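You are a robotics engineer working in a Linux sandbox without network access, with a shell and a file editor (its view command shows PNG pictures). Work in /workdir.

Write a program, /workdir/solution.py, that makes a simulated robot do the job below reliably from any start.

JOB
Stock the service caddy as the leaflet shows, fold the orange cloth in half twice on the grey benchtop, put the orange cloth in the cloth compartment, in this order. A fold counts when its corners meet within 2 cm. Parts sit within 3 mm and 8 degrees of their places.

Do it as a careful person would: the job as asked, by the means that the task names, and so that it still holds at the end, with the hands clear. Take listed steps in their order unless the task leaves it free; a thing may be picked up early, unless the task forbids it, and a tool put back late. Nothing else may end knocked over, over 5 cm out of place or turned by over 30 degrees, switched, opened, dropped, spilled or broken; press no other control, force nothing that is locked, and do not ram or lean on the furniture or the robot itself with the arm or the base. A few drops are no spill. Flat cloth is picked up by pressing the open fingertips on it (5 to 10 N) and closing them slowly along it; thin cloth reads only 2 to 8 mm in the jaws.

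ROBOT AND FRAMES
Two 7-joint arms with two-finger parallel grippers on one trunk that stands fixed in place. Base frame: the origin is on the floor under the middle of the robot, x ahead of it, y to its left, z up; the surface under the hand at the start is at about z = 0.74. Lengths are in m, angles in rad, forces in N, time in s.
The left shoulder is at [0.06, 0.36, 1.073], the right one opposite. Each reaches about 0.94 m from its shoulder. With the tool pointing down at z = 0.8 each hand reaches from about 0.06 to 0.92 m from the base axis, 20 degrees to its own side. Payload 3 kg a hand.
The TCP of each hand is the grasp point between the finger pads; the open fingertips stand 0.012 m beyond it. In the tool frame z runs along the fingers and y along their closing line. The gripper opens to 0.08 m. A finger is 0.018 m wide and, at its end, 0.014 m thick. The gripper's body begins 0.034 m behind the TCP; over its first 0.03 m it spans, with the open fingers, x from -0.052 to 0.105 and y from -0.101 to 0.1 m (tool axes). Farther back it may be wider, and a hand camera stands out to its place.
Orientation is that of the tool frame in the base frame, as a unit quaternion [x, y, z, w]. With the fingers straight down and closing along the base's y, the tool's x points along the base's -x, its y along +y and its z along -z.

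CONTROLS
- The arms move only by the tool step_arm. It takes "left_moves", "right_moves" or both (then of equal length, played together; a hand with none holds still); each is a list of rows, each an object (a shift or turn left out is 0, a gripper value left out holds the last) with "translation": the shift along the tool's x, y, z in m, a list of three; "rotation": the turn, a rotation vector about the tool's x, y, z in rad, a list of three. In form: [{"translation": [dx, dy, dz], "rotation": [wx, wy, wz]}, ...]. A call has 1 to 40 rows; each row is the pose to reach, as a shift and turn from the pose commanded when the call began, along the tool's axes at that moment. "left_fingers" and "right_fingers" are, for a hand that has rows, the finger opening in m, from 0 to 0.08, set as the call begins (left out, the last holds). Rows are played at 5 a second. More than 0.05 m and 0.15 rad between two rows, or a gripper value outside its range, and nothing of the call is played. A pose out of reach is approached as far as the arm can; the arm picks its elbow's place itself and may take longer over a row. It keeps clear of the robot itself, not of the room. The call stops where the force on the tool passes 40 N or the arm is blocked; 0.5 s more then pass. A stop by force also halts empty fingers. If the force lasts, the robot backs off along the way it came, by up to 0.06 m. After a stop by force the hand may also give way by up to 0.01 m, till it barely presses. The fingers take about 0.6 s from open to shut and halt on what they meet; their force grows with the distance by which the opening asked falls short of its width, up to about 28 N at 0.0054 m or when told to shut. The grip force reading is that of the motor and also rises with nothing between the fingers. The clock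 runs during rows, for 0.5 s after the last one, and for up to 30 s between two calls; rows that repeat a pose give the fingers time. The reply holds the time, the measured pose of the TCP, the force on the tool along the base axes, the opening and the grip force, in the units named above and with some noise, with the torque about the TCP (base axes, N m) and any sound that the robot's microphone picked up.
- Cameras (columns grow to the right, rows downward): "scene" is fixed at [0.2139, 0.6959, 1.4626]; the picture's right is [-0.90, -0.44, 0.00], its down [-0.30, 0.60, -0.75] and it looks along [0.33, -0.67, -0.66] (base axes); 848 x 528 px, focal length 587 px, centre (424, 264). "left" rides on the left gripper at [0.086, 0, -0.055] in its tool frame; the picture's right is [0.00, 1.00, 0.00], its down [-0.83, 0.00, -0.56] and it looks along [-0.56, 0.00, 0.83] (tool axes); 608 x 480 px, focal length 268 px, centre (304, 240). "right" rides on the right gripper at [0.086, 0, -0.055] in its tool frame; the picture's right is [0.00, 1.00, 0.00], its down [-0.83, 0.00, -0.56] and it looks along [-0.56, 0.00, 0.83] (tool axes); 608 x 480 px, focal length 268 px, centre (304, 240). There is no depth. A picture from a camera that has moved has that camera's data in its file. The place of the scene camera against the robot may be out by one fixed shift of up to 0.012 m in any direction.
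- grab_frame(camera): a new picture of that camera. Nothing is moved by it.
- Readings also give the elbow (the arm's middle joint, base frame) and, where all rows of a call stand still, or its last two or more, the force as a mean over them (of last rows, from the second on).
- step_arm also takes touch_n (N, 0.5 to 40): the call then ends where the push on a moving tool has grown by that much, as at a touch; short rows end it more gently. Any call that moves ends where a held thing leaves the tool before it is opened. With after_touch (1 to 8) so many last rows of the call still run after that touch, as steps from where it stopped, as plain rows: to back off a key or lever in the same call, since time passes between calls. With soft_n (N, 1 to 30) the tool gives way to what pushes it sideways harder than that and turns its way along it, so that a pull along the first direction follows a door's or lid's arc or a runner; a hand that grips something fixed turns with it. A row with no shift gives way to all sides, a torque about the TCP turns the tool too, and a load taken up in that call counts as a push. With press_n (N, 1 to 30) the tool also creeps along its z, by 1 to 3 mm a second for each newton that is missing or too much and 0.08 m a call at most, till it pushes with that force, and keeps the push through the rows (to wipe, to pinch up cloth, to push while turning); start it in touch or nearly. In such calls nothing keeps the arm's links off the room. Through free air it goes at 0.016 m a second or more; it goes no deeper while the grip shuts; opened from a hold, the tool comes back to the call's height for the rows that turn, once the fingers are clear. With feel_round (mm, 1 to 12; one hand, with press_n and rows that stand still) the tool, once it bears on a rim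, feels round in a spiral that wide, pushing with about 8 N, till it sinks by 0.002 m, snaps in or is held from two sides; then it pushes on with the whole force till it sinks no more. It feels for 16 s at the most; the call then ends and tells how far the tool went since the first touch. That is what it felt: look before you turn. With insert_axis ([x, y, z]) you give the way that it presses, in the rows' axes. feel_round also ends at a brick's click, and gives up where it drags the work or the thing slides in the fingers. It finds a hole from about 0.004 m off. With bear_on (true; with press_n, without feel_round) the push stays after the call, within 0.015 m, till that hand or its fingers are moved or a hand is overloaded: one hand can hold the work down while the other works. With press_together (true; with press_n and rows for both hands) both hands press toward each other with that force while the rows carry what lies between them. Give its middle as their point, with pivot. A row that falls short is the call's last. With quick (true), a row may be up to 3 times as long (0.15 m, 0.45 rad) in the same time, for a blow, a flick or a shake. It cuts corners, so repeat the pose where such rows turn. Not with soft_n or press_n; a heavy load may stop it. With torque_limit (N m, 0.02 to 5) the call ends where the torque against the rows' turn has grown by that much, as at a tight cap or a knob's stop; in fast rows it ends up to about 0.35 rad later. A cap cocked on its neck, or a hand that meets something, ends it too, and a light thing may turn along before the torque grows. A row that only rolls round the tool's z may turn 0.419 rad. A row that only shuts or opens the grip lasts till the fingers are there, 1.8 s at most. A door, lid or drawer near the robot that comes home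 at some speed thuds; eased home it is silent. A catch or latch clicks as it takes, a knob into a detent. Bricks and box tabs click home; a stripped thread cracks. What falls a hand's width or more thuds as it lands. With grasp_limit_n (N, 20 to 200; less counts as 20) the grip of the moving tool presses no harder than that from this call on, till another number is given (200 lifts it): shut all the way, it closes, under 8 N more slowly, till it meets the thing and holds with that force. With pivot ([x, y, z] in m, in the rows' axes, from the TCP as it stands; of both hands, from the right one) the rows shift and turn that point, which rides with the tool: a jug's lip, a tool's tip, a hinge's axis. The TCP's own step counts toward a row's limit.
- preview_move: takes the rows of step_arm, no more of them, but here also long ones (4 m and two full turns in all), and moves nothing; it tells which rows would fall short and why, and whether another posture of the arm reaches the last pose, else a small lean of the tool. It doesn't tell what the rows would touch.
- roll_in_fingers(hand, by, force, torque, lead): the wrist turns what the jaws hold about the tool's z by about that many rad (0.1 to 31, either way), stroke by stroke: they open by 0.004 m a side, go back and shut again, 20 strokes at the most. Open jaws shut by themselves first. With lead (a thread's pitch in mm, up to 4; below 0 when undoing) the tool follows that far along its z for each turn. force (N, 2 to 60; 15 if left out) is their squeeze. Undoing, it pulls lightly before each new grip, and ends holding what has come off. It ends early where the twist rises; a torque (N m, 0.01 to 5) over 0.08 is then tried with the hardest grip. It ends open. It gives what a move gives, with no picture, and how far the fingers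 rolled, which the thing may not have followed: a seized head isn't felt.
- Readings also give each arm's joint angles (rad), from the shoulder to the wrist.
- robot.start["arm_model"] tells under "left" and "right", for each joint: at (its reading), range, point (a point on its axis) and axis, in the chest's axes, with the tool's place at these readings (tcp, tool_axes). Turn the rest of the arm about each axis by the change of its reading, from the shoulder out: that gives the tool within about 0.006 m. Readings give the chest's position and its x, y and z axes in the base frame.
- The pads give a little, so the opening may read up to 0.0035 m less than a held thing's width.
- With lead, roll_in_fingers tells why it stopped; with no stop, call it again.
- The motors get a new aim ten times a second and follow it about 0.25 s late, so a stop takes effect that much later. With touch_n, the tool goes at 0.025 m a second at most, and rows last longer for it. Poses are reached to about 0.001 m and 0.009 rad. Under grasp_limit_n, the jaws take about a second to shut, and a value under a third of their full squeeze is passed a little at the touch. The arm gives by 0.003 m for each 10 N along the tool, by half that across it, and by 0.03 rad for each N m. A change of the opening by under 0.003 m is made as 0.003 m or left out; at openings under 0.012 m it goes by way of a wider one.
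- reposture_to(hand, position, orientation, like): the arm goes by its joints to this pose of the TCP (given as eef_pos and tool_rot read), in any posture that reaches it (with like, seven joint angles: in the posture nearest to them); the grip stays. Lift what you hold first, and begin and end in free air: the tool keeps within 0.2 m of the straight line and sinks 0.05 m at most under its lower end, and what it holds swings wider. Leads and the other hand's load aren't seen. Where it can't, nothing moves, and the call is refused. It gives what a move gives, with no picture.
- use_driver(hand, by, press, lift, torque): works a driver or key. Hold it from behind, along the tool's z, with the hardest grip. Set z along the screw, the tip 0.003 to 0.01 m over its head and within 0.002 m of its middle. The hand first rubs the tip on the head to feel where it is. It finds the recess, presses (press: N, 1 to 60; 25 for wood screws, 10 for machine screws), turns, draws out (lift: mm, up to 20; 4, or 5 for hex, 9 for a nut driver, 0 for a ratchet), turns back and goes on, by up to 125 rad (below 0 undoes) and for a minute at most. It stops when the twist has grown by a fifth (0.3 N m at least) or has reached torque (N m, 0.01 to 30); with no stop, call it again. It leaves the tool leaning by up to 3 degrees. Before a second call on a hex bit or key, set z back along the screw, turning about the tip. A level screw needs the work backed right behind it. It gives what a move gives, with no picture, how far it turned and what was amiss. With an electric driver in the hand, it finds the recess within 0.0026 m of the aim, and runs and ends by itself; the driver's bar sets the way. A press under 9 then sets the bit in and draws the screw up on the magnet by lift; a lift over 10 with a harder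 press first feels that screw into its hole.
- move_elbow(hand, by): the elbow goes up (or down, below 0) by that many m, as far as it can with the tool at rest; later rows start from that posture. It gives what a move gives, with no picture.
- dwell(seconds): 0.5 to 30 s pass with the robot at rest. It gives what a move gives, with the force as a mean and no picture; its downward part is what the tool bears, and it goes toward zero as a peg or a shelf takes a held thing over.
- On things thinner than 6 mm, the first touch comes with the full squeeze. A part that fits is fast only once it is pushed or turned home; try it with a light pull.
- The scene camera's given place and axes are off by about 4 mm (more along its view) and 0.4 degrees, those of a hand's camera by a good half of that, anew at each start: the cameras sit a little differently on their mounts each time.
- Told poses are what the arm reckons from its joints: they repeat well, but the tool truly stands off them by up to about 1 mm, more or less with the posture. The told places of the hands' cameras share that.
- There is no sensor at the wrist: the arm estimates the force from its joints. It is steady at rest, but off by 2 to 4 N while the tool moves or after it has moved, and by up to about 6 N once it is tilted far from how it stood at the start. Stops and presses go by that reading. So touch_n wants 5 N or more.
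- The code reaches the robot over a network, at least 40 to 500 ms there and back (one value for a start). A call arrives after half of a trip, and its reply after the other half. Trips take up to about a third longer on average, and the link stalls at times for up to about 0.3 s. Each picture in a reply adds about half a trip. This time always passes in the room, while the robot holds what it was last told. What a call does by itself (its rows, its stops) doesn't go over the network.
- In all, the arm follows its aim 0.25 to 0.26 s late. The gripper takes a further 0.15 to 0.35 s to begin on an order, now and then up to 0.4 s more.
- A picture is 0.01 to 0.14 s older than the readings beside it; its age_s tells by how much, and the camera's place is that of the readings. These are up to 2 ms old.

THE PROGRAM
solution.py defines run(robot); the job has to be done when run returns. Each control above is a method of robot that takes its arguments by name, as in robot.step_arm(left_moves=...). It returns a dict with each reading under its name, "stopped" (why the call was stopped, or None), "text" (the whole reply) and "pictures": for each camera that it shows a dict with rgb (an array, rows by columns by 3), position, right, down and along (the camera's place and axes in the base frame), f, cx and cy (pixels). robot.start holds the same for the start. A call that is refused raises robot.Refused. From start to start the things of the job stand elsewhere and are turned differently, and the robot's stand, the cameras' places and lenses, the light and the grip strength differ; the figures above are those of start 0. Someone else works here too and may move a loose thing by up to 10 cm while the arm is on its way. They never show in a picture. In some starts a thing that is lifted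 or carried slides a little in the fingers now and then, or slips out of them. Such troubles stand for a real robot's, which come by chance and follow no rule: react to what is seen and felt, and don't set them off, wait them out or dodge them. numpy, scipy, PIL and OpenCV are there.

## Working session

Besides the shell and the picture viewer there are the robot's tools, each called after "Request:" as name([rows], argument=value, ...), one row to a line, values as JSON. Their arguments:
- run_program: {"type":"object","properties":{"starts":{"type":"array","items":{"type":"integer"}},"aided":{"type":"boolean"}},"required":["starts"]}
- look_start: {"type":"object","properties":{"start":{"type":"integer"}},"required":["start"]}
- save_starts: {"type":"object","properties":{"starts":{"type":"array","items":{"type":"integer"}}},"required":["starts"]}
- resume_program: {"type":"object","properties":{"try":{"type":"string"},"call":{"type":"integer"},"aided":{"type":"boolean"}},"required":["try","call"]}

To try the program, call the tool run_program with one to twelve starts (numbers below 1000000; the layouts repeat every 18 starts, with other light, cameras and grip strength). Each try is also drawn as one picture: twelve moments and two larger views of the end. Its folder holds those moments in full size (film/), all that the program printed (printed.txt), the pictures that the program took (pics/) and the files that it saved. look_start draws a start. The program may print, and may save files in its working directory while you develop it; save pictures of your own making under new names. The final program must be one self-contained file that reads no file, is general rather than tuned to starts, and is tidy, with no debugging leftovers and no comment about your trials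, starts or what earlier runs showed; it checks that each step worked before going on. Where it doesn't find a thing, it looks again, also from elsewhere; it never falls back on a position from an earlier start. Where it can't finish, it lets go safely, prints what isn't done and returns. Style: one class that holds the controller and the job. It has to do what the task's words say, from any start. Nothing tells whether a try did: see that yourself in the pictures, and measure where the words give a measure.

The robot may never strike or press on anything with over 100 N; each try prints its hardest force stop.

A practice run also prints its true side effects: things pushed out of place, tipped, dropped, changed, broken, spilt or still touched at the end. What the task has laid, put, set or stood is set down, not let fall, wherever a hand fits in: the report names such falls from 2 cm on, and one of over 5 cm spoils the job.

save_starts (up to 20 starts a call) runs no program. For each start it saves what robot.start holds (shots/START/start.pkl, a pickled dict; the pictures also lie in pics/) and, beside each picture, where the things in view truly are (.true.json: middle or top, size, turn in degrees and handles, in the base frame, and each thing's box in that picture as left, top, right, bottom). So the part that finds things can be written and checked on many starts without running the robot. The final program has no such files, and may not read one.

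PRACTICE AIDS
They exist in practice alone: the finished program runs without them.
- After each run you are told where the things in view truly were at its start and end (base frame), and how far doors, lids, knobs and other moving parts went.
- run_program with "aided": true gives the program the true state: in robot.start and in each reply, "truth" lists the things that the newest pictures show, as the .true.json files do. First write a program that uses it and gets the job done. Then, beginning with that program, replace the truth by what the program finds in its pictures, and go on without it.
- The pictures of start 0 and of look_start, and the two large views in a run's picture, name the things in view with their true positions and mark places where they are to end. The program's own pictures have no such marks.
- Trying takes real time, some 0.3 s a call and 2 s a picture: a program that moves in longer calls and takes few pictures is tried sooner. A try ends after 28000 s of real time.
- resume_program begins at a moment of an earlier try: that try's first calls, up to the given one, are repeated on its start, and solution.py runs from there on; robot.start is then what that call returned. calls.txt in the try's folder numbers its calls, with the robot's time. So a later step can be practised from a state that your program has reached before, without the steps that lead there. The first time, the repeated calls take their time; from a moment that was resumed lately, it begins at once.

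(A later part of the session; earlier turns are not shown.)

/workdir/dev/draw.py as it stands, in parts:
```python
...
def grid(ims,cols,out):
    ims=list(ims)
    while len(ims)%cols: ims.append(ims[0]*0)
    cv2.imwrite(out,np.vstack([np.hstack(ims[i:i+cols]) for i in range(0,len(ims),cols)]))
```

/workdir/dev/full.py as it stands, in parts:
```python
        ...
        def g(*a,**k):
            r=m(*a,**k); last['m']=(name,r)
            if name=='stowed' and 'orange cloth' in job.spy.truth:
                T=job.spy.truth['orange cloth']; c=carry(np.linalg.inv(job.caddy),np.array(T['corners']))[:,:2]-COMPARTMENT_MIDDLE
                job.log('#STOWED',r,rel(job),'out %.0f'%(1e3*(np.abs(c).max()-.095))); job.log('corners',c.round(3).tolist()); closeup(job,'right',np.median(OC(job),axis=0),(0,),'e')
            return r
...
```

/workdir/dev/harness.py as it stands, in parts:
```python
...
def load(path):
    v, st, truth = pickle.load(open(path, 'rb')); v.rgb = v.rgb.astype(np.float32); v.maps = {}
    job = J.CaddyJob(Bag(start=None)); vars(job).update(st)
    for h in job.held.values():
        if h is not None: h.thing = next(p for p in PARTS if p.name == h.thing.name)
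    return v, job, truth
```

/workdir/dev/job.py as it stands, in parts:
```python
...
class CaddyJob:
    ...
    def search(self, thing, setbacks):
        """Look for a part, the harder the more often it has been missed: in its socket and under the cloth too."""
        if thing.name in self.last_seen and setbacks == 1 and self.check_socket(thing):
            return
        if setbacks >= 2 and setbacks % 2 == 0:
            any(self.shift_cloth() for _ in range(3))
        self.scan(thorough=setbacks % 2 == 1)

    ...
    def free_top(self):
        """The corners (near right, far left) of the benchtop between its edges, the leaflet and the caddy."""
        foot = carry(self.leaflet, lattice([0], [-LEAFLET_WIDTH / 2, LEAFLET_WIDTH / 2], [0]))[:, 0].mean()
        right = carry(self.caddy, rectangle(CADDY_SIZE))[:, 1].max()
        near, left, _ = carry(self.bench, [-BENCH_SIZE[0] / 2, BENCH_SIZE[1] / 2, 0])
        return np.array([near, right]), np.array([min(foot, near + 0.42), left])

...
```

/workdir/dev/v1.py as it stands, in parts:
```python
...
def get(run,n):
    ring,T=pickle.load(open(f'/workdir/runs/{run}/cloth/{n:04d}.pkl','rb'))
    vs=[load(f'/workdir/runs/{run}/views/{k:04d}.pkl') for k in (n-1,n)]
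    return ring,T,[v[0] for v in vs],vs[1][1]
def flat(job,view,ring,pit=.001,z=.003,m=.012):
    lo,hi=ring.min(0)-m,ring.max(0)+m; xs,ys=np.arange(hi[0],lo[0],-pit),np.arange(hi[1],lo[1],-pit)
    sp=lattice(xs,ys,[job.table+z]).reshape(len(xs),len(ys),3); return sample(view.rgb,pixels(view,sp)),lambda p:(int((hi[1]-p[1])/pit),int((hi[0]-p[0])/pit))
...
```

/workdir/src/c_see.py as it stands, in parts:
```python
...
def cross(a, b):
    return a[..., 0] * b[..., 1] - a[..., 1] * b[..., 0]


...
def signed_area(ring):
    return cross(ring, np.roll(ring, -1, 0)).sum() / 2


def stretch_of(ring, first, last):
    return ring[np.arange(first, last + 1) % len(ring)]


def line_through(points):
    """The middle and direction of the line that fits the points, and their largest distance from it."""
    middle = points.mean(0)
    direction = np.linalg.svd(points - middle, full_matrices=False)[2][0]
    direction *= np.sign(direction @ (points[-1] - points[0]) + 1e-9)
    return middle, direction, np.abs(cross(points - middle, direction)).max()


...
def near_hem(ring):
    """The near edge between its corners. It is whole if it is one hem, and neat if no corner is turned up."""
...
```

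```bash
cd /workdir; cat dev/full.py dev/harness.py dev/cl.py dev/v3.py dev/cs.py dev/build.sh
```

```text
from cl import *
QC=('lead','pinch_poses','take_cloth','tip_plans','opening_plans','overview','unwind','holds_cloth','abreast','crosswise','hanging_spot','see_compartment')
def OC(job): return np.array(job.spy.truth['orange cloth']['own_corners'])
def rel(job):
    o=OC(job); o=o[np.argsort(o[:,2])]; return str(((o-o[0])[1:]*1000).round().astype(int).tolist()).replace(' ','')+' d%.0f/%.0f'%(1e3*cdist(o[:,:2],o[:,:2]).max(),1e3*cdist(o,o).max())
def pairs(job):
    o=OC(job); best=min((((0,1),(2,3)),((0,3),(1,2))),key=lambda ps:sum(math.dist(o[a],o[b]) for a,b in ps))
    ps=sorted(best,key=lambda p:-o[p[0],1]); out=[]
    for p in ps:
        a,b=sorted(p,key=lambda i:o[i,2]); out.append(((o[b]-o[a])*1000).round().astype(int).tolist())
    return str(out).replace(' ','')
def closeup(job,hand,c,yaws,tag):
    for yaw in yaws:
        p=next((p for p in [at_ease(hand,viewing(np.r_[c[:2],.742],d,yaw,pt)) for d,pt in ((.15,-.1),(.15,.15),(.18,.2),(.22,.2))] if job.clearance(hand,[p],.08,'cloth')>.015),None)
        if p is None or not job.follow([{hand:shifted(p,UP*.04)},{hand:p}],grips={hand:.08}): continue
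        v=job.look(hand); u,w=pixels(v,np.r_[c[:2],.742]).astype(int); job.log('CLOSE',tag,hand,yaw)
        im=np.clip(np.nan_to_num(v.rgb)*170,0,255).astype(np.uint8)[:,:,::-1].copy()
        for q in OC(job): cv2.circle(im,tuple(pixels(v,q).round().astype(int).tolist()),0,(255,0,0),-1)
        im=np.pad(im,((100,100),(100,100),(0,0)))[w+40:w+160,u+20:u+180]
        cv2.imwrite(f'cloth/{tag}{job.spy.n:04d}.jpg',cv2.resize(im[::-1,::-1],None,fx=3,fy=3,interpolation=cv2.INTER_CUBIC))
def fig(o): return 'none' if o is None else 'e%s l%s c%s'%tuple(','.join('%.0f'%(1e3*x) for x in v) for v in (o.excess,o.lack,o.crookedness))
def instrument(job):
    job.fig=fig
    def pic(hand,tag='s'):
        v=job.robot.grab_frame(camera=hand)['pictures'][hand]['rgb']; cv2.imwrite(f'cloth/{tag}{job.spy.n:04d}.jpg',v[::-1,::-1,::-1])
        T=job.spy.truth.get('orange cloth'); T and job.log('pic',job.pose(hand),T['corners'],T['own_corners'])
    job.spy.pic=pic; last={'m':None}; see=job.see_cloth
    def wrap_(name):
        m=getattr(job,name)
        def g(*a,**k):
            r=m(*a,**k); last['m']=(name,r)
            if name=='stowed' and 'orange cloth' in job.spy.truth:
                T=job.spy.truth['orange cloth']; c=carry(np.linalg.inv(job.caddy),np.array(T['corners']))[:,:2]-COMPARTMENT_MIDDLE
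                job.log('#STOWED',r,rel(job),'out %.0f'%(1e3*(np.abs(c).max()-.095))); job.log('corners',c.round(3).tolist()); closeup(job,'right',np.median(OC(job),axis=0),(0,),'e')
            return r
        setattr(job,name,g)
    for n in ('open_cloth','fold_again','stow','stowed'): wrap_(n)
    def see2(*a,**k):
        ring=see(*a,**k)
        if last['m'] and last['m'][1] and job.T and ring is not None:
            n=last['m'][0]
            if n=='open_cloth' and last['m'][1]=='first fold': job.log('#F1',pairs(job),fig(oblong_of(ring,CLOTH_SIDE))); os.rename(f'cloth/{job.spy.n:04d}.png',f'cloth/a{job.spy.n:04d}.png')
            if n=='fold_again': job.log('#F2',rel(job),fig(oblong_of(ring,HALF))); os.rename(f'cloth/{job.spy.n:04d}.png',f'cloth/b{job.spy.n:04d}.png')
        last['m']=None
        return ring
    job.see_cloth=see2
def start_no(): return int(re.findall(r'start(\d+)',os.getcwd())[0])
def full(robot,cap,repeat=False,**tune):
    vars(TUNE).update(tune)
    job=make(robot,quiet=QC); watch(job); instrument(job); job.spy.cap=cap
    def go():
        job.survey(); job.scan()
        for t in PARTS: job.stock(t)
        job.log('STOCKED',tune)
        job.pack_cloth()
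        while repeat: job.pack_cloth()
    guard(job,go)
def again(robot,run,cap=1e9,**tune):
    vars(TUNE).update(tune)
    job=restore(robot,run,QC); instrument(job); job.spy.cap=job.spy.t+cap; job.log('STOCKED'); guard(job,job.pack_cloth)
"""dev harness: logs calls, truth comparisons, and saves views"""
import sys, time, pickle, traceback, os, functools
import numpy as np
import job as J
from job import *
np.set_printoptions(precision=4, suppress=True, linewidth=200)
class Spy:
    def __init__(s, robot, log): s.r = robot; s.start = robot.start; s.Refused = robot.Refused; s.truth = {}; s.log = log; s.n = 0; s.t = 0; s.cap = 1e9; s.take(robot.start)
    def take(s, r):
        for t in r.get('truth') or []: s.truth[t['name']] = t
        s.t = r.get('t', s.t)
    def __getattr__(s, name):
        def f(**kw):
            if s.t > s.cap: raise TimeoutError('cap')
            r = getattr(s.r, name)(**kw); s.take(r); s.n += 1
            if name == 'reposture_to': s.log('  . reposture', r['stopped'])
            if name == 'step_arm':
                hs = [h for h in HANDS if h + '_moves' in kw]
                extra = {k: (round(v, 4) if isinstance(v, float) else v) for k, v in kw.items() if 'moves' not in k}
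                s.log(f"  . {len(kw[hs[0] + '_moves'])}r", *[f"{h[0]}{r[h + '_eef_pos']} w{r[h + '_grip_width']} F{r[h + '_force']}" + (f" M{r[h + '_ft_torque']} Z{(1e3 * Rotation.from_quat(r[h + '_tool_rot']).as_matrix()[2, :2]).round()}" if 'press_n' in kw or 'touch_n' in kw else '') for h in hs], *(['oc', s.truth['orange cloth']['own_corners']] if 'press_n' in kw and 'orange cloth' in s.truth else []), extra or '', ('STOP ' + r['stopped'].split('): ')[-1].replace('the force on the tool ', '')[:44]) if r['stopped'] else '', [f'{k[:30]}:{str(v)[:90]}' for k, v in r.items() if 'sound' in k or 'heard' in k or 'short' in k or 'out of reach' in k] or '')
            return r
        return f
def short(v):
    if isinstance(v, np.ndarray):
        if v.shape == (4, 4): return f"[{v[:3, 3]} yaw {np.degrees(heading(v[:2, 0])):.1f} tilt {np.degrees(np.arccos(np.clip(v[2, 2], -1, 1))):.1f}]"
        return str(v.round(4).tolist()) if v.size <= 16 else f'arr{v.shape}'
    if isinstance(v, Bag):
        if hasattr(v, 'name'): return v.name.split()[0]
        if hasattr(v, 'rgb'): return 'view'
        return '{' + ' '.join(f'{k}={short(x)}' for k, x in vars(v).items()) + '}'
    if isinstance(v, (tuple, list)): return '(' + ', '.join(short(x) for x in v[:8]) + ')'
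    if isinstance(v, dict): return '{' + ', '.join(f'{k}:{short(x)}' for k, x in v.items()) + '}'
    if isinstance(v, (float, np.floating)): return f'{v:.4f}'
    return 'fn' if callable(v) else str(v)
QUIET = set('tool pose opening rows move grip near room clearance parking park look in_sight standing bench_spots hover grasps still_held setting socket run cloth_spots colour_fit guesses locate travel let_go routes doubt note hold_point onward_grasps view_from approach free_top over upward edge_distance cloth_distance on_support pinch_options aloof passable follow outline gather'.split())
def make(robot, quiet=()):
    f = open('log.txt', 'w'); t0 = time.time()
    def log(*a): print(f'{spy.n:4d} {spy.t:6.1f}', *[short(x) if isinstance(x, Bag) else x for x in a], file=f, flush=True)
    spy = Spy(robot, log); job = J.CaddyJob(spy); job.log = log; job.spy = spy
    def wrapm(name):
        m = getattr(job, name)
        def g(*a, **k):
            if name in ('stock', 'pick', 'insert', 'set_aside', 'scan'): log('>>', name, *[short(x) for x in a])
            c = time.process_time(); r = m(*a, **k); c = time.process_time() - c
            x = ''
            th = a[0] if a and isinstance(a[0], Bag) and hasattr(a[0], 'name') else None
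            if name == 'measure_held' and job.held[a[0]]:
                h = job.held[a[0]]; M = job.tool(a[0]) @ h.matrix; T = spy.truth.get(h.thing.name)
                x = f"inhand {h.matrix[:3, 3]} lean {h.matrix[0, 2]:.3f}" + (f" ERR {1000 * (carry(M, UP * h.thing.height / 2) - T['centre']).round(4)} ttilt {T['tilt']}" if T else '')
            if name in ('measure', 'inspect') and th.name in job.places:
                m_ = job.places[th.name]; T = spy.truth.get(th.name); x = short(m_) + (f" axis {m_[:3, 2].round(2)}" if lies(m_) else '')
                if T: x += f" ERR {1000 * (carry(m_, UP * th.height / 2) - T['centre']).round(4)} " + (f"ttilt {T['tilt']}" if lies(m_) or T['tilt'] > 3 else '' if th.round else f"{wrap(np.degrees(heading(m_[:2, 0])) + 90 - T['yaw'], 0, 180):.1f}")
            if name == 'seated' and th.name in spy.truth:
                T = spy.truth[th.name]; x = f"TRUE off {1000 * (T['centre'] - carry(job.socket(th, job.caddy), UP * th.height / 2)).round(4)} yaw {T['yaw']} tilt {T['tilt']}"
            if name == 'calibrate': x = f"{1000 * job.mount[a[0]][:3, 3]} {1000 * Rotation.from_matrix(job.mount[a[0]][:3, :3]).as_rotvec()} caddy {short(job.caddy)}"
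            if name == 'scan': x = {n.split()[0]: (('L' if lies(m_) else '') + str(round(1000 * np.linalg.norm(carry(m_, UP * .027)[:2] - spy.truth[n]['centre'][:2]))) if n in spy.truth else ('L' if lies(m_) else '') + str(m_[:2, 3].round(3))) for n, m_ in job.places.items() if n not in job.stocked}
            if name in ('pinch','hang','trail','release','fold_back','stow','fold_again','smooth_corners') and 'orange cloth' in spy.truth: x = 'OC ' + str(spy.truth['orange cloth']['own_corners'])
            log(name, *[short(v) for v in a if not (isinstance(v, Bag) and hasattr(v, 'rgb'))], '->', short(r), x, f'cpu {c:.1f}' if c > 1 else '')
            return r
        setattr(job, name, g)
    for name, v in vars(J.CaddyJob).items():
        if callable(v) and not name.startswith('_') and name not in QUIET and name not in quiet: wrapm(name)
    for fn in ('refine',):
        orig = getattr(J, fn)
        def g(*a, orig=orig, **k):
            r = orig(*a, **k); os.environ.get('V') and log('    refine', short(r)); return r
        setattr(J, fn, g)
    look = job.look
    def lk(hand):
        v = look(hand)
        os.makedirs('views', exist_ok=True)
        st = {k: x for k, x in vars(job).items() if not callable(x) and k not in ("robot", "spy", "views")}
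        st['reading'] = {k: x for k, x in job.reading.items() if k not in ('pictures', 'text')}
        pickle.dump((Bag(**{**vars(v), 'rgb': v.rgb.astype(np.float16)}), st, dict(spy.truth)), open(f'views/{spy.n:04d}.pkl', 'wb'))
        return v
    job.look = lk
    return job
def guard(job, fn):
    t = time.time()
    try: fn(); print('OK', round(time.time() - t))
    except Exception as e:
        job.log(traceback.format_exc()); print('EXC', repr(e)[:200])
def load(path):
    v, st, truth = pickle.load(open(path, 'rb')); v.rgb = v.rgb.astype(np.float32); v.maps = {}
    job = J.CaddyJob(Bag(start=None)); vars(job).update(st)
    for h in job.held.values():
        if h is not None: h.thing = next(p for p in PARTS if p.name == h.thing.name)
    return v, job, truth
"""cloth dev helpers"""
import sys,glob,os,re; sys.path.insert(0,'/workdir/dev')
from draw import *
def restore(robot, run, quiet=()):
    s=re.findall(r'start(\d+)',os.getcwd())[0]
    job=make(robot,quiet=tuple(quiet)+('free_top','over','reaching','edge_distance','cloth_distance'))
    _,old,_=load(sorted(glob.glob(f'/workdir/runs/{run}_start{s}/views/*.pkl'))[-1])
    for k in 'mount grey table bench caddy leaflet places stocked'.split(): setattr(job,k,getattr(old,k))
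    watch(job); return job
def ortho(job,views,T=None,ring=None,label=''):
    low,high=job.free_top(); pit=.0016
    xs=np.arange(low[0]+.44,low[0]-.06,-pit); ys=np.arange(high[1]+.05,low[1]-.05,-pit)[:420]
    sp=lattice(xs,ys,[job.table+.002]).reshape(len(xs),len(ys),3)
    a=np.array([sample(v.rgb,pixels(v,sp)) for v in views])
    k=0 if T is None or T['centre'][1]>(low[1]+high[1])/2 or len(a)==1 else 1
    im=np.where(np.isnan(a[k]),a[(k+1)%len(a)],a[k]); im=np.clip(np.nan_to_num(im)*150,0,255).astype(np.uint8)[:,:,::-1].copy()
    px=lambda p:(int(round((ys[0]-p[1])/pit)),int(round((xs[0]-p[0])/pit)))
    if ring is not None:
        for p in ring[::3]: cv2.circle(im,px(p),0,(255,0,0),-1)
    if T:
        for i,p in enumerate(T['own_corners']): cv2.circle(im,px(p),3,[(0,255,0),(255,255,0),(255,0,255),(255,255,255)][i],-1 if p[2]<.7425 else 1)
        label+=' open %.2f'%T['lies_open']
    cv2.putText(im,label,(3,12),0,.4,(0,255,255),1)
    return cv2.resize(im,(400,300),interpolation=cv2.INTER_AREA)
def watch(job):
    see=job.see_cloth; os.makedirs('cloth',exist_ok=True)
    def g(*a,**k):
        ring=see(*a,**k); T=job.spy.truth.get('orange cloth'); job.T=T
        cv2.imwrite(f'cloth/{job.spy.n:04d}.png',ortho(job,job.views,T,ring,os.path.basename(os.getcwd())+f' {job.spy.n}'))
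        pickle.dump((ring,T),open(f'cloth/{job.spy.n:04d}.pkl','wb'))
        if T: job.log('TRUE',T['own_corners'],T['lies_open'],T['top_z'])
        return ring
    job.see_cloth=g
if __name__=='__main__':
    rows=[[cv2.imread(p) for p in sorted(glob.glob(r+'/cloth/*.png'))] for g in sys.argv[3:] for r in sorted(glob.glob('/workdir/runs/'+g))]
    n=int(sys.argv[1]); sc=float(sys.argv[2]); out=[]
    for r in rows:
        out+=r+[np.zeros((300,400,3),np.uint8)]*(-len(r)%n)
    grid([cv2.resize(i,None,fx=sc,fy=sc,interpolation=cv2.INTER_AREA) for i in out],n,'/tmp/a.png')
from v1 import *
def rough(job,view,corners,z,margin=.012,s1=2,s2=8):
    a,b=corners[1]-corners[0],corners[3]-corners[0]
    u,v=[np.arange(margin,np.linalg.norm(x)-margin,.001)/np.linalg.norm(x) for x in (a,b)]
    U=lattice(u,v); sp=corners[0]+U[:,:1]*a+U[:,1:]*b+U[:,:1]*U[:,1:]*(corners[2]-corners[1]-b)
    g=np.log(sample(view.rgb,pixels(view,np.c_[sp,np.full(len(sp),job.table+z)]))[:,:2].sum(1)).reshape(len(u),len(v))
    d=np.abs(cv2.GaussianBlur(g,(0,0),s1)-cv2.GaussianBlur(g,(0,0),s2)); return d
if __name__=='__main__':
  for tag,L in (('a',CLOTH_SIDE),('b',HALF)):
    for run,n in states(tag,('05[3-6]_*',)):
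        ring,T,vs,job=get(run,n); o=oblong_of(ring,L)
        if o is None: continue
        job.spy=Bag(truth={'orange cloth':T}); c=o.corners
        d=rough(job,vs[0],c,.003); d=d[:,25:] if tag=='a' else d
        print(run[1:3],run[-2:],n,pairs(job) if tag=='a' else rel(job),fig(o),'slant %.0f'%(1e3*(c[2]-c[3])@unit(c[0]-c[3])),'rough %.0f %.0f %.0f'%(1e3*np.nanmean(d),1e3*np.nanpercentile(d,99),1e3*np.nanmax(d)))
"""cs.py glob: one line per run of the cloth rounds"""
import sys,glob,re
for run in sorted(sum([glob.glob('/workdir/runs/'+g) for g in sys.argv[1:]],[])):
    ev=[];on=False
    for l in open(run+'/log.txt'):
        w=l.split()
        if w[2:3]==['STOCKED']: on=True; ev.append('t'+w[1][:-2])
        if 'Error' in l and 'cap' not in l and 'raise' not in l: ev.append(l.strip()[:80])
        if not on or len(w)<3: continue
        if w[2]=='TRUE': ev.append(f'|{w[0]}:{w[-2][1:] if w[-2][0]=="0" else w[-2]}')
        elif w[2]=='PLAN':
            k=re.search(r'kind=(\w+)',l).group(1)
            ev.append(k[0].upper()+('v' if 'neat=False' in l else ''))
        elif w[2]=='keep_hold' and w[4]!='None': ev.append('KEEP')
        elif "press_n" in l and "fingers': 0.0}" in l:
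            x=1e4*float(re.search(r' w(\S+)',l).group(1))
            if x<10 or x>45 or 'STOP' in l: ev.append('w%.0f'%x+('!' if 'STOP' in l else ''))
        elif 'held thing left' in l: ev.append('SLIP')
        elif 'out of reach' in l: ev.append('SHORT')
        elif 'STOP' in l and 'changed by' not in l: ev.append('STOP')
        elif w[2] in('pinch','hang','trail','stow','fold_again','fold_once','lay_out','hand_over') and '-> False' in l: ev.append('no'+w[2])
        elif w[2]=='trailing':
            ev.append('tr:'+('None' if w[3]=='None' else ','.join('%.0f'%(1e3*float(x)) if q=='True' else 'x' for q,x in re.findall(r'square=(\w+).*?lack=([\d.]+)',l))+'/%.0f'%(1e3*float(re.search(r'width=([\d.]+)',l).group(1)))))
        elif w[2]=='#bench': pass
        elif w[2].startswith('#'): ev.append(' '.join(w[2:]).replace('True','+').replace('False','-'))
        if w[0].isdigit(): last=w[1]
    print(run.split('_')[-1][5:]+':',' '.join(ev),'T'+last[:-2] if on else '')
#!/bin/bash
cat /workdir/src/*.py > /workdir/dev/job.py
```

```bash
cd /workdir; grep -h "out of reach\|short" runs/056_start3[34]/log.txt | cut -c1-420 | head; grep -rh "row [0-9]*:" runs/05[6-9]*/calls.txt runs/060*/calls.txt runs/05[6-9]*/printed.txt runs/05[6-9]*/log.txt 2>/dev/null | cut -c1-500 | head -5; sed -n 1,239p src/b_geom.py | grep -n "^def \|^[A-Z_]* =" 
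```

```text
 286  707.7   . 33r l[0.2868, 0.3489, 0.9316] w0.0024 F[-0.9, 1.5, -0.3] r[0.272, 0.0871, 0.9319] w0.0024 F[0.7, 0.9, -0.2]   ['left hand out of reach, approa:row 5 (row 5: the arm would meet the other arm; short by 0.015 m and 0.035 rad)']
 114  240.4   . 31r l[0.5284, -0.148, 1.0864] w0.0317 F[-1.9, 2.8, 1.4]   ['left hand out of reach, approa:row 22 (row 22: joint 1 at its end (1 is at the shoulder); short by 0.01 m and 0.017 rad)']
 286  707.7   . 33r l[0.2868, 0.3489, 0.9316] w0.0024 F[-0.9, 1.5, -0.3] r[0.272, 0.0871, 0.9319] w0.0024 F[0.7, 0.9, -0.2]   ['left hand out of reach, approa:row 5 (row 5: the arm would meet the other arm; short by 0.015 m and 0.035 rad)']
 114  240.4   . 31r l[0.5284, -0.148, 1.0864] w0.0317 F[-1.9, 2.8, 1.4]   ['left hand out of reach, approa:row 22 (row 22: joint 1 at its end (1 is at the shoulder); short by 0.01 m and 0.017 rad)']
5:def unit(v):
9:def wrap(angle, around=0.0, period=2 * math.pi):
13:def heading(v):
17:def place(origin, turn=(0, 0, 0)):
25:def carry(matrix, points):
29:def tool_place(pose):
35:def tool_pose(hand, matrix):
42:def pose_at(point, yaw=0.0, pitch=0.0, roll=0.0):
46:def shifted(pose, by):
50:def lifted(poses, by):
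54:def backed(pose, distance):
58:def viewing(point, distance, yaw=0.0, pitch=-0.3):
65:def steps_between(a, b, step, turn=0.13):
69:def subdivided(course, count):
73:def lattice(*axes):
77:def block(low, high, pitch):
81:def along_ring(ring, pitch, shortest=0.0):
93:def rectangle(size, z=0.0):
97:def lies(matrix):
101:def end_for_end(thing, matrix):
105:def postures(thing, fallen, step):
114:def squared(thing, in_hand):
123:def solid_distance(shape, matrix, points):
133:def caddy_distance(matrix, points):
141:def leaflet_distance(matrix, points):
152:HAND_BODY = np.vstack([
160:PAD = block((-0.009, 0, -0.005), (0.009, 0.0145, FINGERTIP), 0.009)
161:KNUCKLE = np.vstack([block((-0.010, 0.010, -0.012), (0.010, 0.020, -0.012), 0.01),
165:def fingers(opening, shape):
170:def hand_balls(hand, pose):
174:def gap_between(balls, others):
178:def arms_gap(poses):
182:def leaned(pose, turn):
189:def at_ease(hand, pose):
200:def kept_apart(poses):
212:def arm_shape(hand, pose):
```

```bash
cd /workdir; sed -n 150,239p src/b_geom.py; grep -n -B2 -A4 "out of reach" runs/056_start33/log.txt | cut -c1-260 | head -30; sed -n '286,287p' runs/056_start33/calls.txt | cut -c1-300
```

```text
# ---------------------------------------------------------------- the arm's shape

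HAND_BODY = np.vstack([
    block((-0.013, -0.096, -0.034), (0.013, 0.096, -0.034), 0.012),
    block((-0.023, -0.102, -0.066), (0.023, 0.102, -0.066), 0.024),
    block((-0.023, -0.102, -0.115), (0.023, 0.102, -0.115), 0.046),
    block((-0.052, -0.017, -0.083), (-0.028, 0.017, -0.043), 0.024),
    block((0.024, -0.016, -0.044), (0.108, 0.016, -0.044), 0.017),
    block((0.072, -0.016, -0.083), (0.108, 0.016, -0.064), 0.024),
])
PAD = block((-0.009, 0, -0.005), (0.009, 0.0145, FINGERTIP), 0.009)
KNUCKLE = np.vstack([block((-0.010, 0.010, -0.012), (0.010, 0.020, -0.012), 0.01),
                     block((-0.011, 0.010, -0.034), (0.011, 0.027, -0.021), 0.013)])


def fingers(opening, shape):
    one = shape + [0, opening / 2, 0]
    return one, one * [1, -1, 1]


def hand_balls(hand, pose):
    return np.vstack([np.c_[carry(tool_place(pose), HAND_BODY), np.full(len(HAND_BODY), 0.004)], arm_shape(hand, pose)[1]])


def gap_between(balls, others):
    return (cdist(balls[:, :3], others[:, :3]) - balls[:, 3:] - others[:, 3]).min()


def arms_gap(poses):
    return gap_between(*[hand_balls(hand, pose) for hand, pose in poses.items()])


def leaned(pose, turn):
    """The pose, turned about its TCP by a rotation vector."""
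    matrix = place(pose[:3], turn)[:3, :3] @ tool_place(pose)[:3, :3]
    yaw, pitch, roll = Rotation.from_matrix(matrix * [-1, 1, -1]).as_euler("ZYX")
    return pose_at(pose[:3], wrap(yaw, pose[3]), -pitch, roll)


def at_ease(hand, pose):
    """The pose, leaned no more than the arm needs far out or close to its shoulder."""
    outward = unit((pose[:3] - SHOULDER[hand]) * [1, 1, 0])
    for lean in sorted(np.arange(-19, 20) * 0.05, key=abs):
        eased = leaned(pose, lean * np.cross(outward, UP))
        flange = backed(eased, 0.207)[:3] - SHOULDER[hand]
        if math.hypot(*flange[:2]) > 0.33 and arm_shape(hand, shifted(eased, 0.02 * outward))[0]:
            return eased
    return pose


def kept_apart(poses):
    """The hands' poses at ease, and leaned away from each other till there is room between them."""
    if len(poses) == 1:
        return {hand: at_ease(hand, pose) for hand, pose in poses.items()}
    axis = np.cross(UP, unit((poses["left"] - poses["right"])[:3]))
    for lean in np.arange(0, 0.75, 0.05):
        apart = {hand: at_ease(hand, leaned(pose, SIDE[hand] * lean * axis)) for hand, pose in poses.items()}
        if arms_gap(apart) > ELBOW_ROOM:
            break
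    return apart


def arm_shape(hand, pose):
    """Whether the arm reaches the pose with its elbow up, and balls that cover its wrist."""
    matrix = tool_place(pose)
    axis = matrix[:3, 2]
    flange = pose[:3] - 0.207 * axis
    outward = unit((flange - SHOULDER[hand]) * [1, 1, 0])
    hinge = np.cross(outward, UP)
    for _ in range(4):
        offset = unit(np.cross(hinge, axis))
        wrist = flange - 0.088 * offset
        span = wrist - SHOULDER[hand]
        length = np.linalg.norm(span)
        outward = unit(span * [1, 1, 0])
        corner = math.acos(np.clip((0.3928**2 + length**2 - 0.3266**2) / (2 * 0.3928 * length), -1, 1))
        slope = math.asin(span[2] / length) - corner - 0.212
        forearm = outward * math.cos(slope) + UP * math.sin(slope)
        bend = np.cross(axis, forearm)
        hinge = unit(bend + 0.3 * max(0.0, 1 - np.linalg.norm(bend) / 0.5) * np.cross(outward, UP))
        hinge *= math.copysign(1, hinge @ np.cross(outward, UP) + 0.3)
    flex = math.atan2(bend @ hinge, axis @ forearm)
    twist = wrap(math.atan2(hinge @ matrix[:3, 0], -hinge @ matrix[:3, 1]), pose[3] - heading(outward))
    twist *= SIDE[hand]
    sideways = abs(axis @ np.cross(outward, UP))
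    reached = 0.215 < length < 0.695 and -3.4 < twist < 1.85 and (flex > 0.25 or flex > -0.4 and sideways < 0.08)
    inner = wrist + SIDE[hand] * 0.075 * hinge
    balls = [(pose[:3] - 0.14 * axis, 0.055), (flange, 0.06), (flange - 0.05 * axis, 0.055), (wrist, 0.065),
             (inner, 0.06), (inner - 0.1 * forearm, 0.06), (wrist - 0.22 * forearm, 0.075)]
    return reached, np.array([np.r_[centre, radius] for centre, radius in balls])
455- 285  704.6   . 25r l[0.3433, 0.3442, 0.931] w0.0024 F[-0.5, -0.9, -0.7] r[0.3444, 0.0914, 0.9303] w0.0024 F[-0.1, 0.0, -0.4]   
456- 285  704.6 hang (left, right) [0.4388, 0.0418] [0.3434, 0.2179] 0.1800 -> True OC [[0.31, 0.366, 0.793], [0.369, 0.351, 0.798], [0.36, 0.071, 0.794], [0.329, 0.082, 0.787]] 
457: 286  707.7   . 33r l[0.2868, 0.3489, 0.9316] w0.0024 F[-0.9, 1.5, -0.3] r[0.272, 0.0871, 0.9319] w0.0024 F[0.7, 0.9, -0.2]   ['left hand out of reach, approa:row 5 (row 5: the arm would meet the other arm; short by 0.015 m and 0.035 rad)']
458- 286  707.7 fold_once [0.4388, 0.0418] -> False  
459- 286  707.7 open_cloth arr(534, 2) (stocking, right, pair, pair, pair, left, pair, hem) -> mishap  
460- 287  710.0   . 4r r[0.2725, 0.0876, 0.9319] w0.0404 F[0.7, 0.7, 0.3] {'right_fingers': 0.04}  
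461- 288  711.2   . 2r r[0.2718, 0.0876, 0.9827] w0.0404 F[0.8, 0.4, 0.4]   
286 707.7 s step_arm
287 710.0 s step_arm
```

```bash
cd /workdir/dev; cat v1.py | head -30; cat > v4.py <<'E'
from v1 import *
import glob
for run in sorted(glob.glob('/workdir/runs/05[3-9]_*')):
    if not os.path.isdir(run+'/cloth') or not glob.glob(run+'/views/*.pkl'): continue
    _,job,_=load(sorted(glob.glob(run+'/views/*.pkl'))[-1]); low,high=job.free_top()
    L=open(run+'/log.txt').read().split('\n'); out=[]
    for p in sorted(glob.glob(run+'/cloth/*.pkl')):
        ring,T=pickle.load(open(p,'rb')); n=int(p[-8:-4])
        if ring is None or signed_area(ring)/CLOTH_SIDE**2<.6: continue
        hem=near_hem(ring)
        if not hem.whole: continue
        r=[]
        for corner,side in ((hem.left,-1),(hem.right,1)):
            m,d,c=line_through(stretch_of(ring,*sorted(corner.index+side*np.array([12,86]))))
            r.append(np.linalg.norm(ring[np.abs(cross(ring-m,d))<.012]-corner.tip,axis=1).max())
        nxt=next((l for l in L if l[:4].strip().isdigit() and int(l[:4])>=n and 'PLAN' in l),'')
        k=re.search(r'kind=(\w)',nxt); k=k.group(1) if k else '?'
        f1=next((l.split()[3] for l in L if l[:4].strip().isdigit() and n<int(l[:4])<n+40 and '#F1' in l),'') if k=='m' else ''
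        out.append('%d:%s x%.0f r%.0f,%.0f o%.2f %s'%(n,k,1e3*((hem.left.tip[0]+hem.right.tip[0])/2-low[0]),1e3*r[0],1e3*r[1],signed_area(ring)/CLOTH_SIDE**2,f1))
    if out: print(run[-11:],'depth %.3f'%(high[0]-low[0]),' | '.join(out))
E
python3 v4.py
```

```text
from full import *
def states(tag,globs=('056_*',)):
    return [(p.split('/')[3],int(p[-8:-4])) for g in globs for p in sorted(glob.glob(f'/workdir/runs/{g}/cloth/{tag}*.png'))]
def get(run,n):
    ring,T=pickle.load(open(f'/workdir/runs/{run}/cloth/{n:04d}.pkl','rb'))
    vs=[load(f'/workdir/runs/{run}/views/{k:04d}.pkl') for k in (n-1,n)]
    return ring,T,[v[0] for v in vs],vs[1][1]
def flat(job,view,ring,pit=.001,z=.003,m=.012):
    lo,hi=ring.min(0)-m,ring.max(0)+m; xs,ys=np.arange(hi[0],lo[0],-pit),np.arange(hi[1],lo[1],-pit)
    sp=lattice(xs,ys,[job.table+z]).reshape(len(xs),len(ys),3); return sample(view.rgb,pixels(view,sp)),lambda p:(int((hi[1]-p[1])/pit),int((hi[0]-p[0])/pit))
if __name__=='__main__':
    ims=[]
    for run,n in states('a'):
        ring,T,vs,job=get(run,n)
        if oblong_of(ring,CLOTH_SIDE) is None or run[-2:] in ('32','35'): continue
        row=[]
        for v in vs:
            im,px=flat(job,v,ring); g=np.log(np.nan_to_num(im[...,:2].sum(2),nan=1)+.05); g=g-np.median(g); g=cv2.cvtColor(np.clip(128+700*g,0,255).astype(np.uint8),cv2.COLOR_GRAY2BGR)
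            for p in T['own_corners']: cv2.circle(g,px(p),2,(0,0,255),-1)
            cv2.putText(g,f'{run[-2:]} {n}',(20,25),0,.4,(0,255,255),1); row.append(cv2.resize(g,(320,180)))
        ims.append(np.hstack(row))
    grid(ims,3,'/tmp/a.png')
053_start22 depth 0.383 6:m x42 r277,236 o0.84 
054_start22 depth 0.383 6:m x42 r278,237 o0.84 [[2,7,3],[0,6,3]]
055_start22 depth 0.383 6:m x42 r277,236 o0.84 [[6,14,1],[-15,17,0]]
056_start32 depth 0.350 228:m x90 r225,200 o0.70 [[154,-20,28],[135,6,4]] | 284:m x92 r171,229 o0.74 [[158,-21,25],[178,3,9]] | 313:m x52 r238,250 o0.84 [[126,-72,8],[88,-13,0]] | 343:m x56 r229,226 o0.80 [[58,-15,6],[-84,13,0]] | 373:m x53 r239,214 o0.81  | 390:h x62 r227,220 o0.74  | 405:m x19 r246,245 o0.84 [[-56,1,12],[-24,-2,0]]
056_start33 depth 0.383 262:h x152 r227,151 o0.63  | 277:m x51 r244,254 o0.84 
056_start35 depth 0.381 233:m x89 r233,174 o0.74  | 250:h x93 r233,197 o0.70  | 265:h x26 r282,284 o0.98  | 280:m x33 r275,272 o0.96  | 297:h x38 r280,280 o0.94  | 313:m x27 r282,285 o0.99 [[-84,8,7],[-37,2,7]] | 456:m x70 r227,240 o0.75 
056_start36 depth 0.351 332:m x80 r235,190 o0.66 [[-5,-67,88],[248,-111,33]] | 361:m x39 r265,224 o0.80 [[0,4,2],[-4,7,1]]
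056_start37 depth 0.380 234:m x71 r234,231 o0.80 [[-1,-5,2],[-2,14,1]] | 362:m x41 r279,278 o0.90 [[2,-1,6],[2,-3,1]]
056_start38 depth 0.302 285:h x71 r185,211 o0.65  | 300:m x2 r236,222 o0.78 [[-44,15,1],[1,9,1]] | 366:h x64 r203,180 o0.67  | 382:m x20 r229,216 o0.76  | 399:h x32 r202,203 o0.70  | 415:m x34 r202,201 o0.69 [[137,2,27],[176,4,3]]
056_start39 depth 0.383 246:h x118 r225,132 o0.61  | 261:m x37 r282,276 o0.96 [[1,-5,11],[-4,-4,1]] | 379:h x120 r237,160 o0.67  | 394:m x50 r268,248 o0.85 [[0,14,7],[3,13,1]]
056_start40 depth 0.386 200:m x87 r271,205 o0.80 [[2,0,4],[-20,-3,5]] | 282:m x80 r228,211 o0.74 [[-31,-23,21],[1,-31,4]] | 362:h x106 r168,275 o0.77  | 377:m x48 r280,240 o0.92 [[-18,-6,32],[4,16,0]]
056_start41 depth 0.351 214:m x73 r238,212 o0.72 [[69,-62,22],[131,-2,23]] | 243:m x69 r206,208 o0.72 [[-77,-13,17],[-42,-24,1]] | 272:m x68 r202,211 o0.73  | 289:h x77 r192,211 o0.69  | 304:m x14 r245,247 o0.86 [[-53,5,2],[-63,0,6]] | 334:m x62 r214,215 o0.74  | 351:h x70 r205,211 o0.70  | 366:m x13 r244,247 o0.86  | 383:h x24 r227,237 o0.77  | 398:m x14 r246,248 o0.87 [[-37,-3,9],[-3,12,0]] | 427:m x69 r223,212 o0.74 [[43,-6,8],[-67,9,3]]
056_start42 depth 0.386 246:m x82 r233,228 o0.78 [[-6,-2,17],[-2,-4,1]]
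058_start22 depth 0.383 3:h x42 r278,237 o0.84  | 18:h x43 r282,290 o0.97  | 33:h x45 r291,248 o0.89  | 48:h x43 r229,230 o0.78  | 63:h x38 r246,234 o0.82  | 78:h x57 r264,246 o0.87  | 93:? x64 r238,243 o0.82 
059_start22 depth 0.383 3:? x42 r278,236 o0.84  | 28:? x28 r282,284 o0.96  | 49:? x46 r264,248 o0.88  | 71:? x43 r278,278 o0.95  | 91:? x22 r289,272 o0.97  | 112:? x23 r287,280 o0.96 
```

```bash
cd /workdir/dev; cat > v5.py <<'E'
from v1 import *
ims=[]
for a in sys.argv[1:]:
    run,n=a.split(':'); run='056_start'+run if len(run)<4 else run; n=int(n)
    ring,T,vs,job=get(run,n)
    im,px=flat(job,vs[0],ring); g=np.log(np.nan_to_num(im[...,:2].sum(2),nan=1)+.05); g=g-np.median(g); g=cv2.cvtColor(np.clip(128+450*g,0,255).astype(np.uint8),cv2.COLOR_GRAY2BGR)
    for p in T['own_corners']: cv2.circle(g,px(p),3,(0,0,255),-1); cv2.putText(g,'%.0f'%(1e3*(p[2]-.74)),(min(max(px(p)[0]-8,0),g.shape[1]-25),max(12,px(p)[1]-6)),0,.45,(0,255,0),1)
    cv2.putText(g,f'{run[-2:]} {n}',(120,150),0,.5,(0,255,255),1); c=np.zeros((330,330,3),np.uint8); g=g[-330:,:330]; c[-g.shape[0]:,:g.shape[1]]=g; ims.append(c)
grid(ims,4,'/tmp/a.png')
E
python3 v5.py 41:304 41:398 32:405 38:300 37:234 42:246 36:361 35:313; grep -n "" ../runs/056_start35/log.txt | sed -n '/ 313 /,/ 328 /p' | cut -c1-230 | grep -v "TRUE\|PLAN" | head -24
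```

```text
495: 313  638.1 see_cloth -> arr(570, 2)  
498: 314  641.3   . 8r l[0.5727, 0.158, 0.7824] w0.04 F[1.8, 0.4, 2.4] r[0.5702, -0.1032, 0.7824] w0.04 F[0.0, 0.5, -0.1] {'left_fingers': 0.04, 'right_fingers': 0.04}  
499: 315  643.1   . 6r l[0.5722, 0.1584, 0.7555] w0.04 F[3.0, -0.6, 1.7] M[0.16, 0.24, 0.12] Z[-4. -2.] {'touch_n': 10}  
500: 316  644.3   . 3r l[0.5725, 0.1579, 0.7537] w0.04 F[1.6, 0.0, 6.4] M[0.08, 0.23, 0.06] Z[-0. -4.] oc [[0.708, -0.118, 0.754], [0.435, -0.106, 0.747], [0.425, 0.174, 0.746], [0.707, 0.17, 0.754]] {'press_n': 6.5, 'left_fingers
501: 317  645.9   . 2r l[0.573, 0.1575, 0.7538] w0.0019 F[1.9, -0.4, 6.3] M[0.13, 0.15, 0.01] Z[-0. -6.] oc [[0.71, -0.107, 0.754], [0.439, -0.095, 0.747], [0.433, 0.188, 0.747], [0.698, 0.182, 0.754]] {'press_n': 6.5, 'left_finge
502: 318  647.7   . 6r r[0.5721, -0.1049, 0.7551] w0.04 F[1.2, -0.8, 1.6] M[-0.03, 0.07, 0.31] Z[2. 4.] {'touch_n': 10}  
503: 319  648.9   . 3r r[0.5723, -0.1051, 0.7537] w0.04 F[-0.4, -0.4, 6.0] M[0.07, 0.17, 0.26] Z[2. 2.] oc [[0.71, -0.107, 0.754], [0.439, -0.095, 0.747], [0.433, 0.188, 0.747], [0.698, 0.182, 0.754]] {'press_n': 6.5, 'right_finge
504: 320  650.9   . 2r r[0.5724, -0.1031, 0.754] w0.0015 F[-0.5, 3.0, 5.6] M[-0.07, -0.06, 0.32] Z[-4.  6.] oc [[0.707, -0.109, 0.754], [0.443, -0.1, 0.747], [0.435, 0.181, 0.747], [0.698, 0.181, 0.754]] {'press_n': 6.5, 'right_fi
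505: 320  650.9 pinch {left:[0.5725, 0.1586, 0.7525, -0.0052, -0.0, 0.0], right:[0.5711, -0.105, 0.7525, -0.0052, -0.0, 0.0]} 0.0400 -> True OC [[0.707, -0.109, 0.754], [0.443, -0.1, 0.747], [0.435, 0.181, 0.747], [0.698, 0.181, 0
506: 321  656.6   . 25r l[0.4995, 0.3474, 0.9315] w0.0019 F[1.3, -2.5, 1.5] r[0.5007, 0.0898, 0.9281] w0.0015 F[-0.6, 1.2, -1.5]   
507: 321  656.6 hang (left, right) [0.5718, 0.0268] [0.4997, 0.2191] 0.1800 -> True OC [[0.531, 0.085, 0.804], [0.483, 0.09, 0.805], [0.454, 0.366, 0.812], [0.57, 0.357, 0.838]] 
508: 322  663.2   . 29r l[0.5995, 0.3464, 0.76] w0.0019 F[2.7, -1.3, 3.3] r[0.5995, 0.0913, 0.7606] w0.0015 F[0.1, -0.8, 0.5]   
509: 323  665.0   . 4r l[0.5993, 0.3462, 0.7601] w0.0396 F[2.7, -1.1, 3.3] r[0.5993, 0.0915, 0.7608] w0.0396 F[0.5, -1.6, 0.8] {'left_fingers': 0.04, 'right_fingers': 0.04}  
510: 324  667.0   . 6r l[0.5991, 0.4266, 0.913] w0.0396 F[2.0, 0.3, 3.0] r[0.5994, 0.0115, 0.9122] w0.0396 F[1.4, -0.8, 0.0]   
511: 324  667.0 release (left, right) -> None OC [[0.508, 0.089, 0.741], [0.471, 0.091, 0.748], [0.461, 0.363, 0.718], [0.545, 0.355, 0.711]] 
512: 324  667.0 fold_once [0.5718, 0.0268] -> True  
513: 324  667.0 open_cloth arr(570, 2) (stocking, left, pair, pair, mishap, hem, hem, mishap) -> first fold  
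514: 324  667.0 keep_hold -> None  
515: 325  670.0   . 8r l[0.6134, 0.206, 1.0218] w0.0396 F[2.0, 0.8, 0.8] r[0.613, -0.1137, 1.0239] w0.0396 F[-0.7, -0.3, 0.5] {'left_fingers': 0.04, 'right_fingers': 0.04}  
516: 327  670.0 see_cloth -> arr(437, 2)  
518: 327  670.0 #F1 [[-84,8,7],[-37,2,7]] e37,-27,21,0 l20,4,12,2 c13,3,1,2
520: 328  675.1   . 15r l[0.4772, 0.3296, 0.782] w0.0396 F[0.9, 0.2, 3.7] r[0.4856, 0.0996, 0.7824] w0.0396 F[-1.0, 0.7, 0.4] {'left_fingers': 0.04, 'right_fingers': 0.04}  
```

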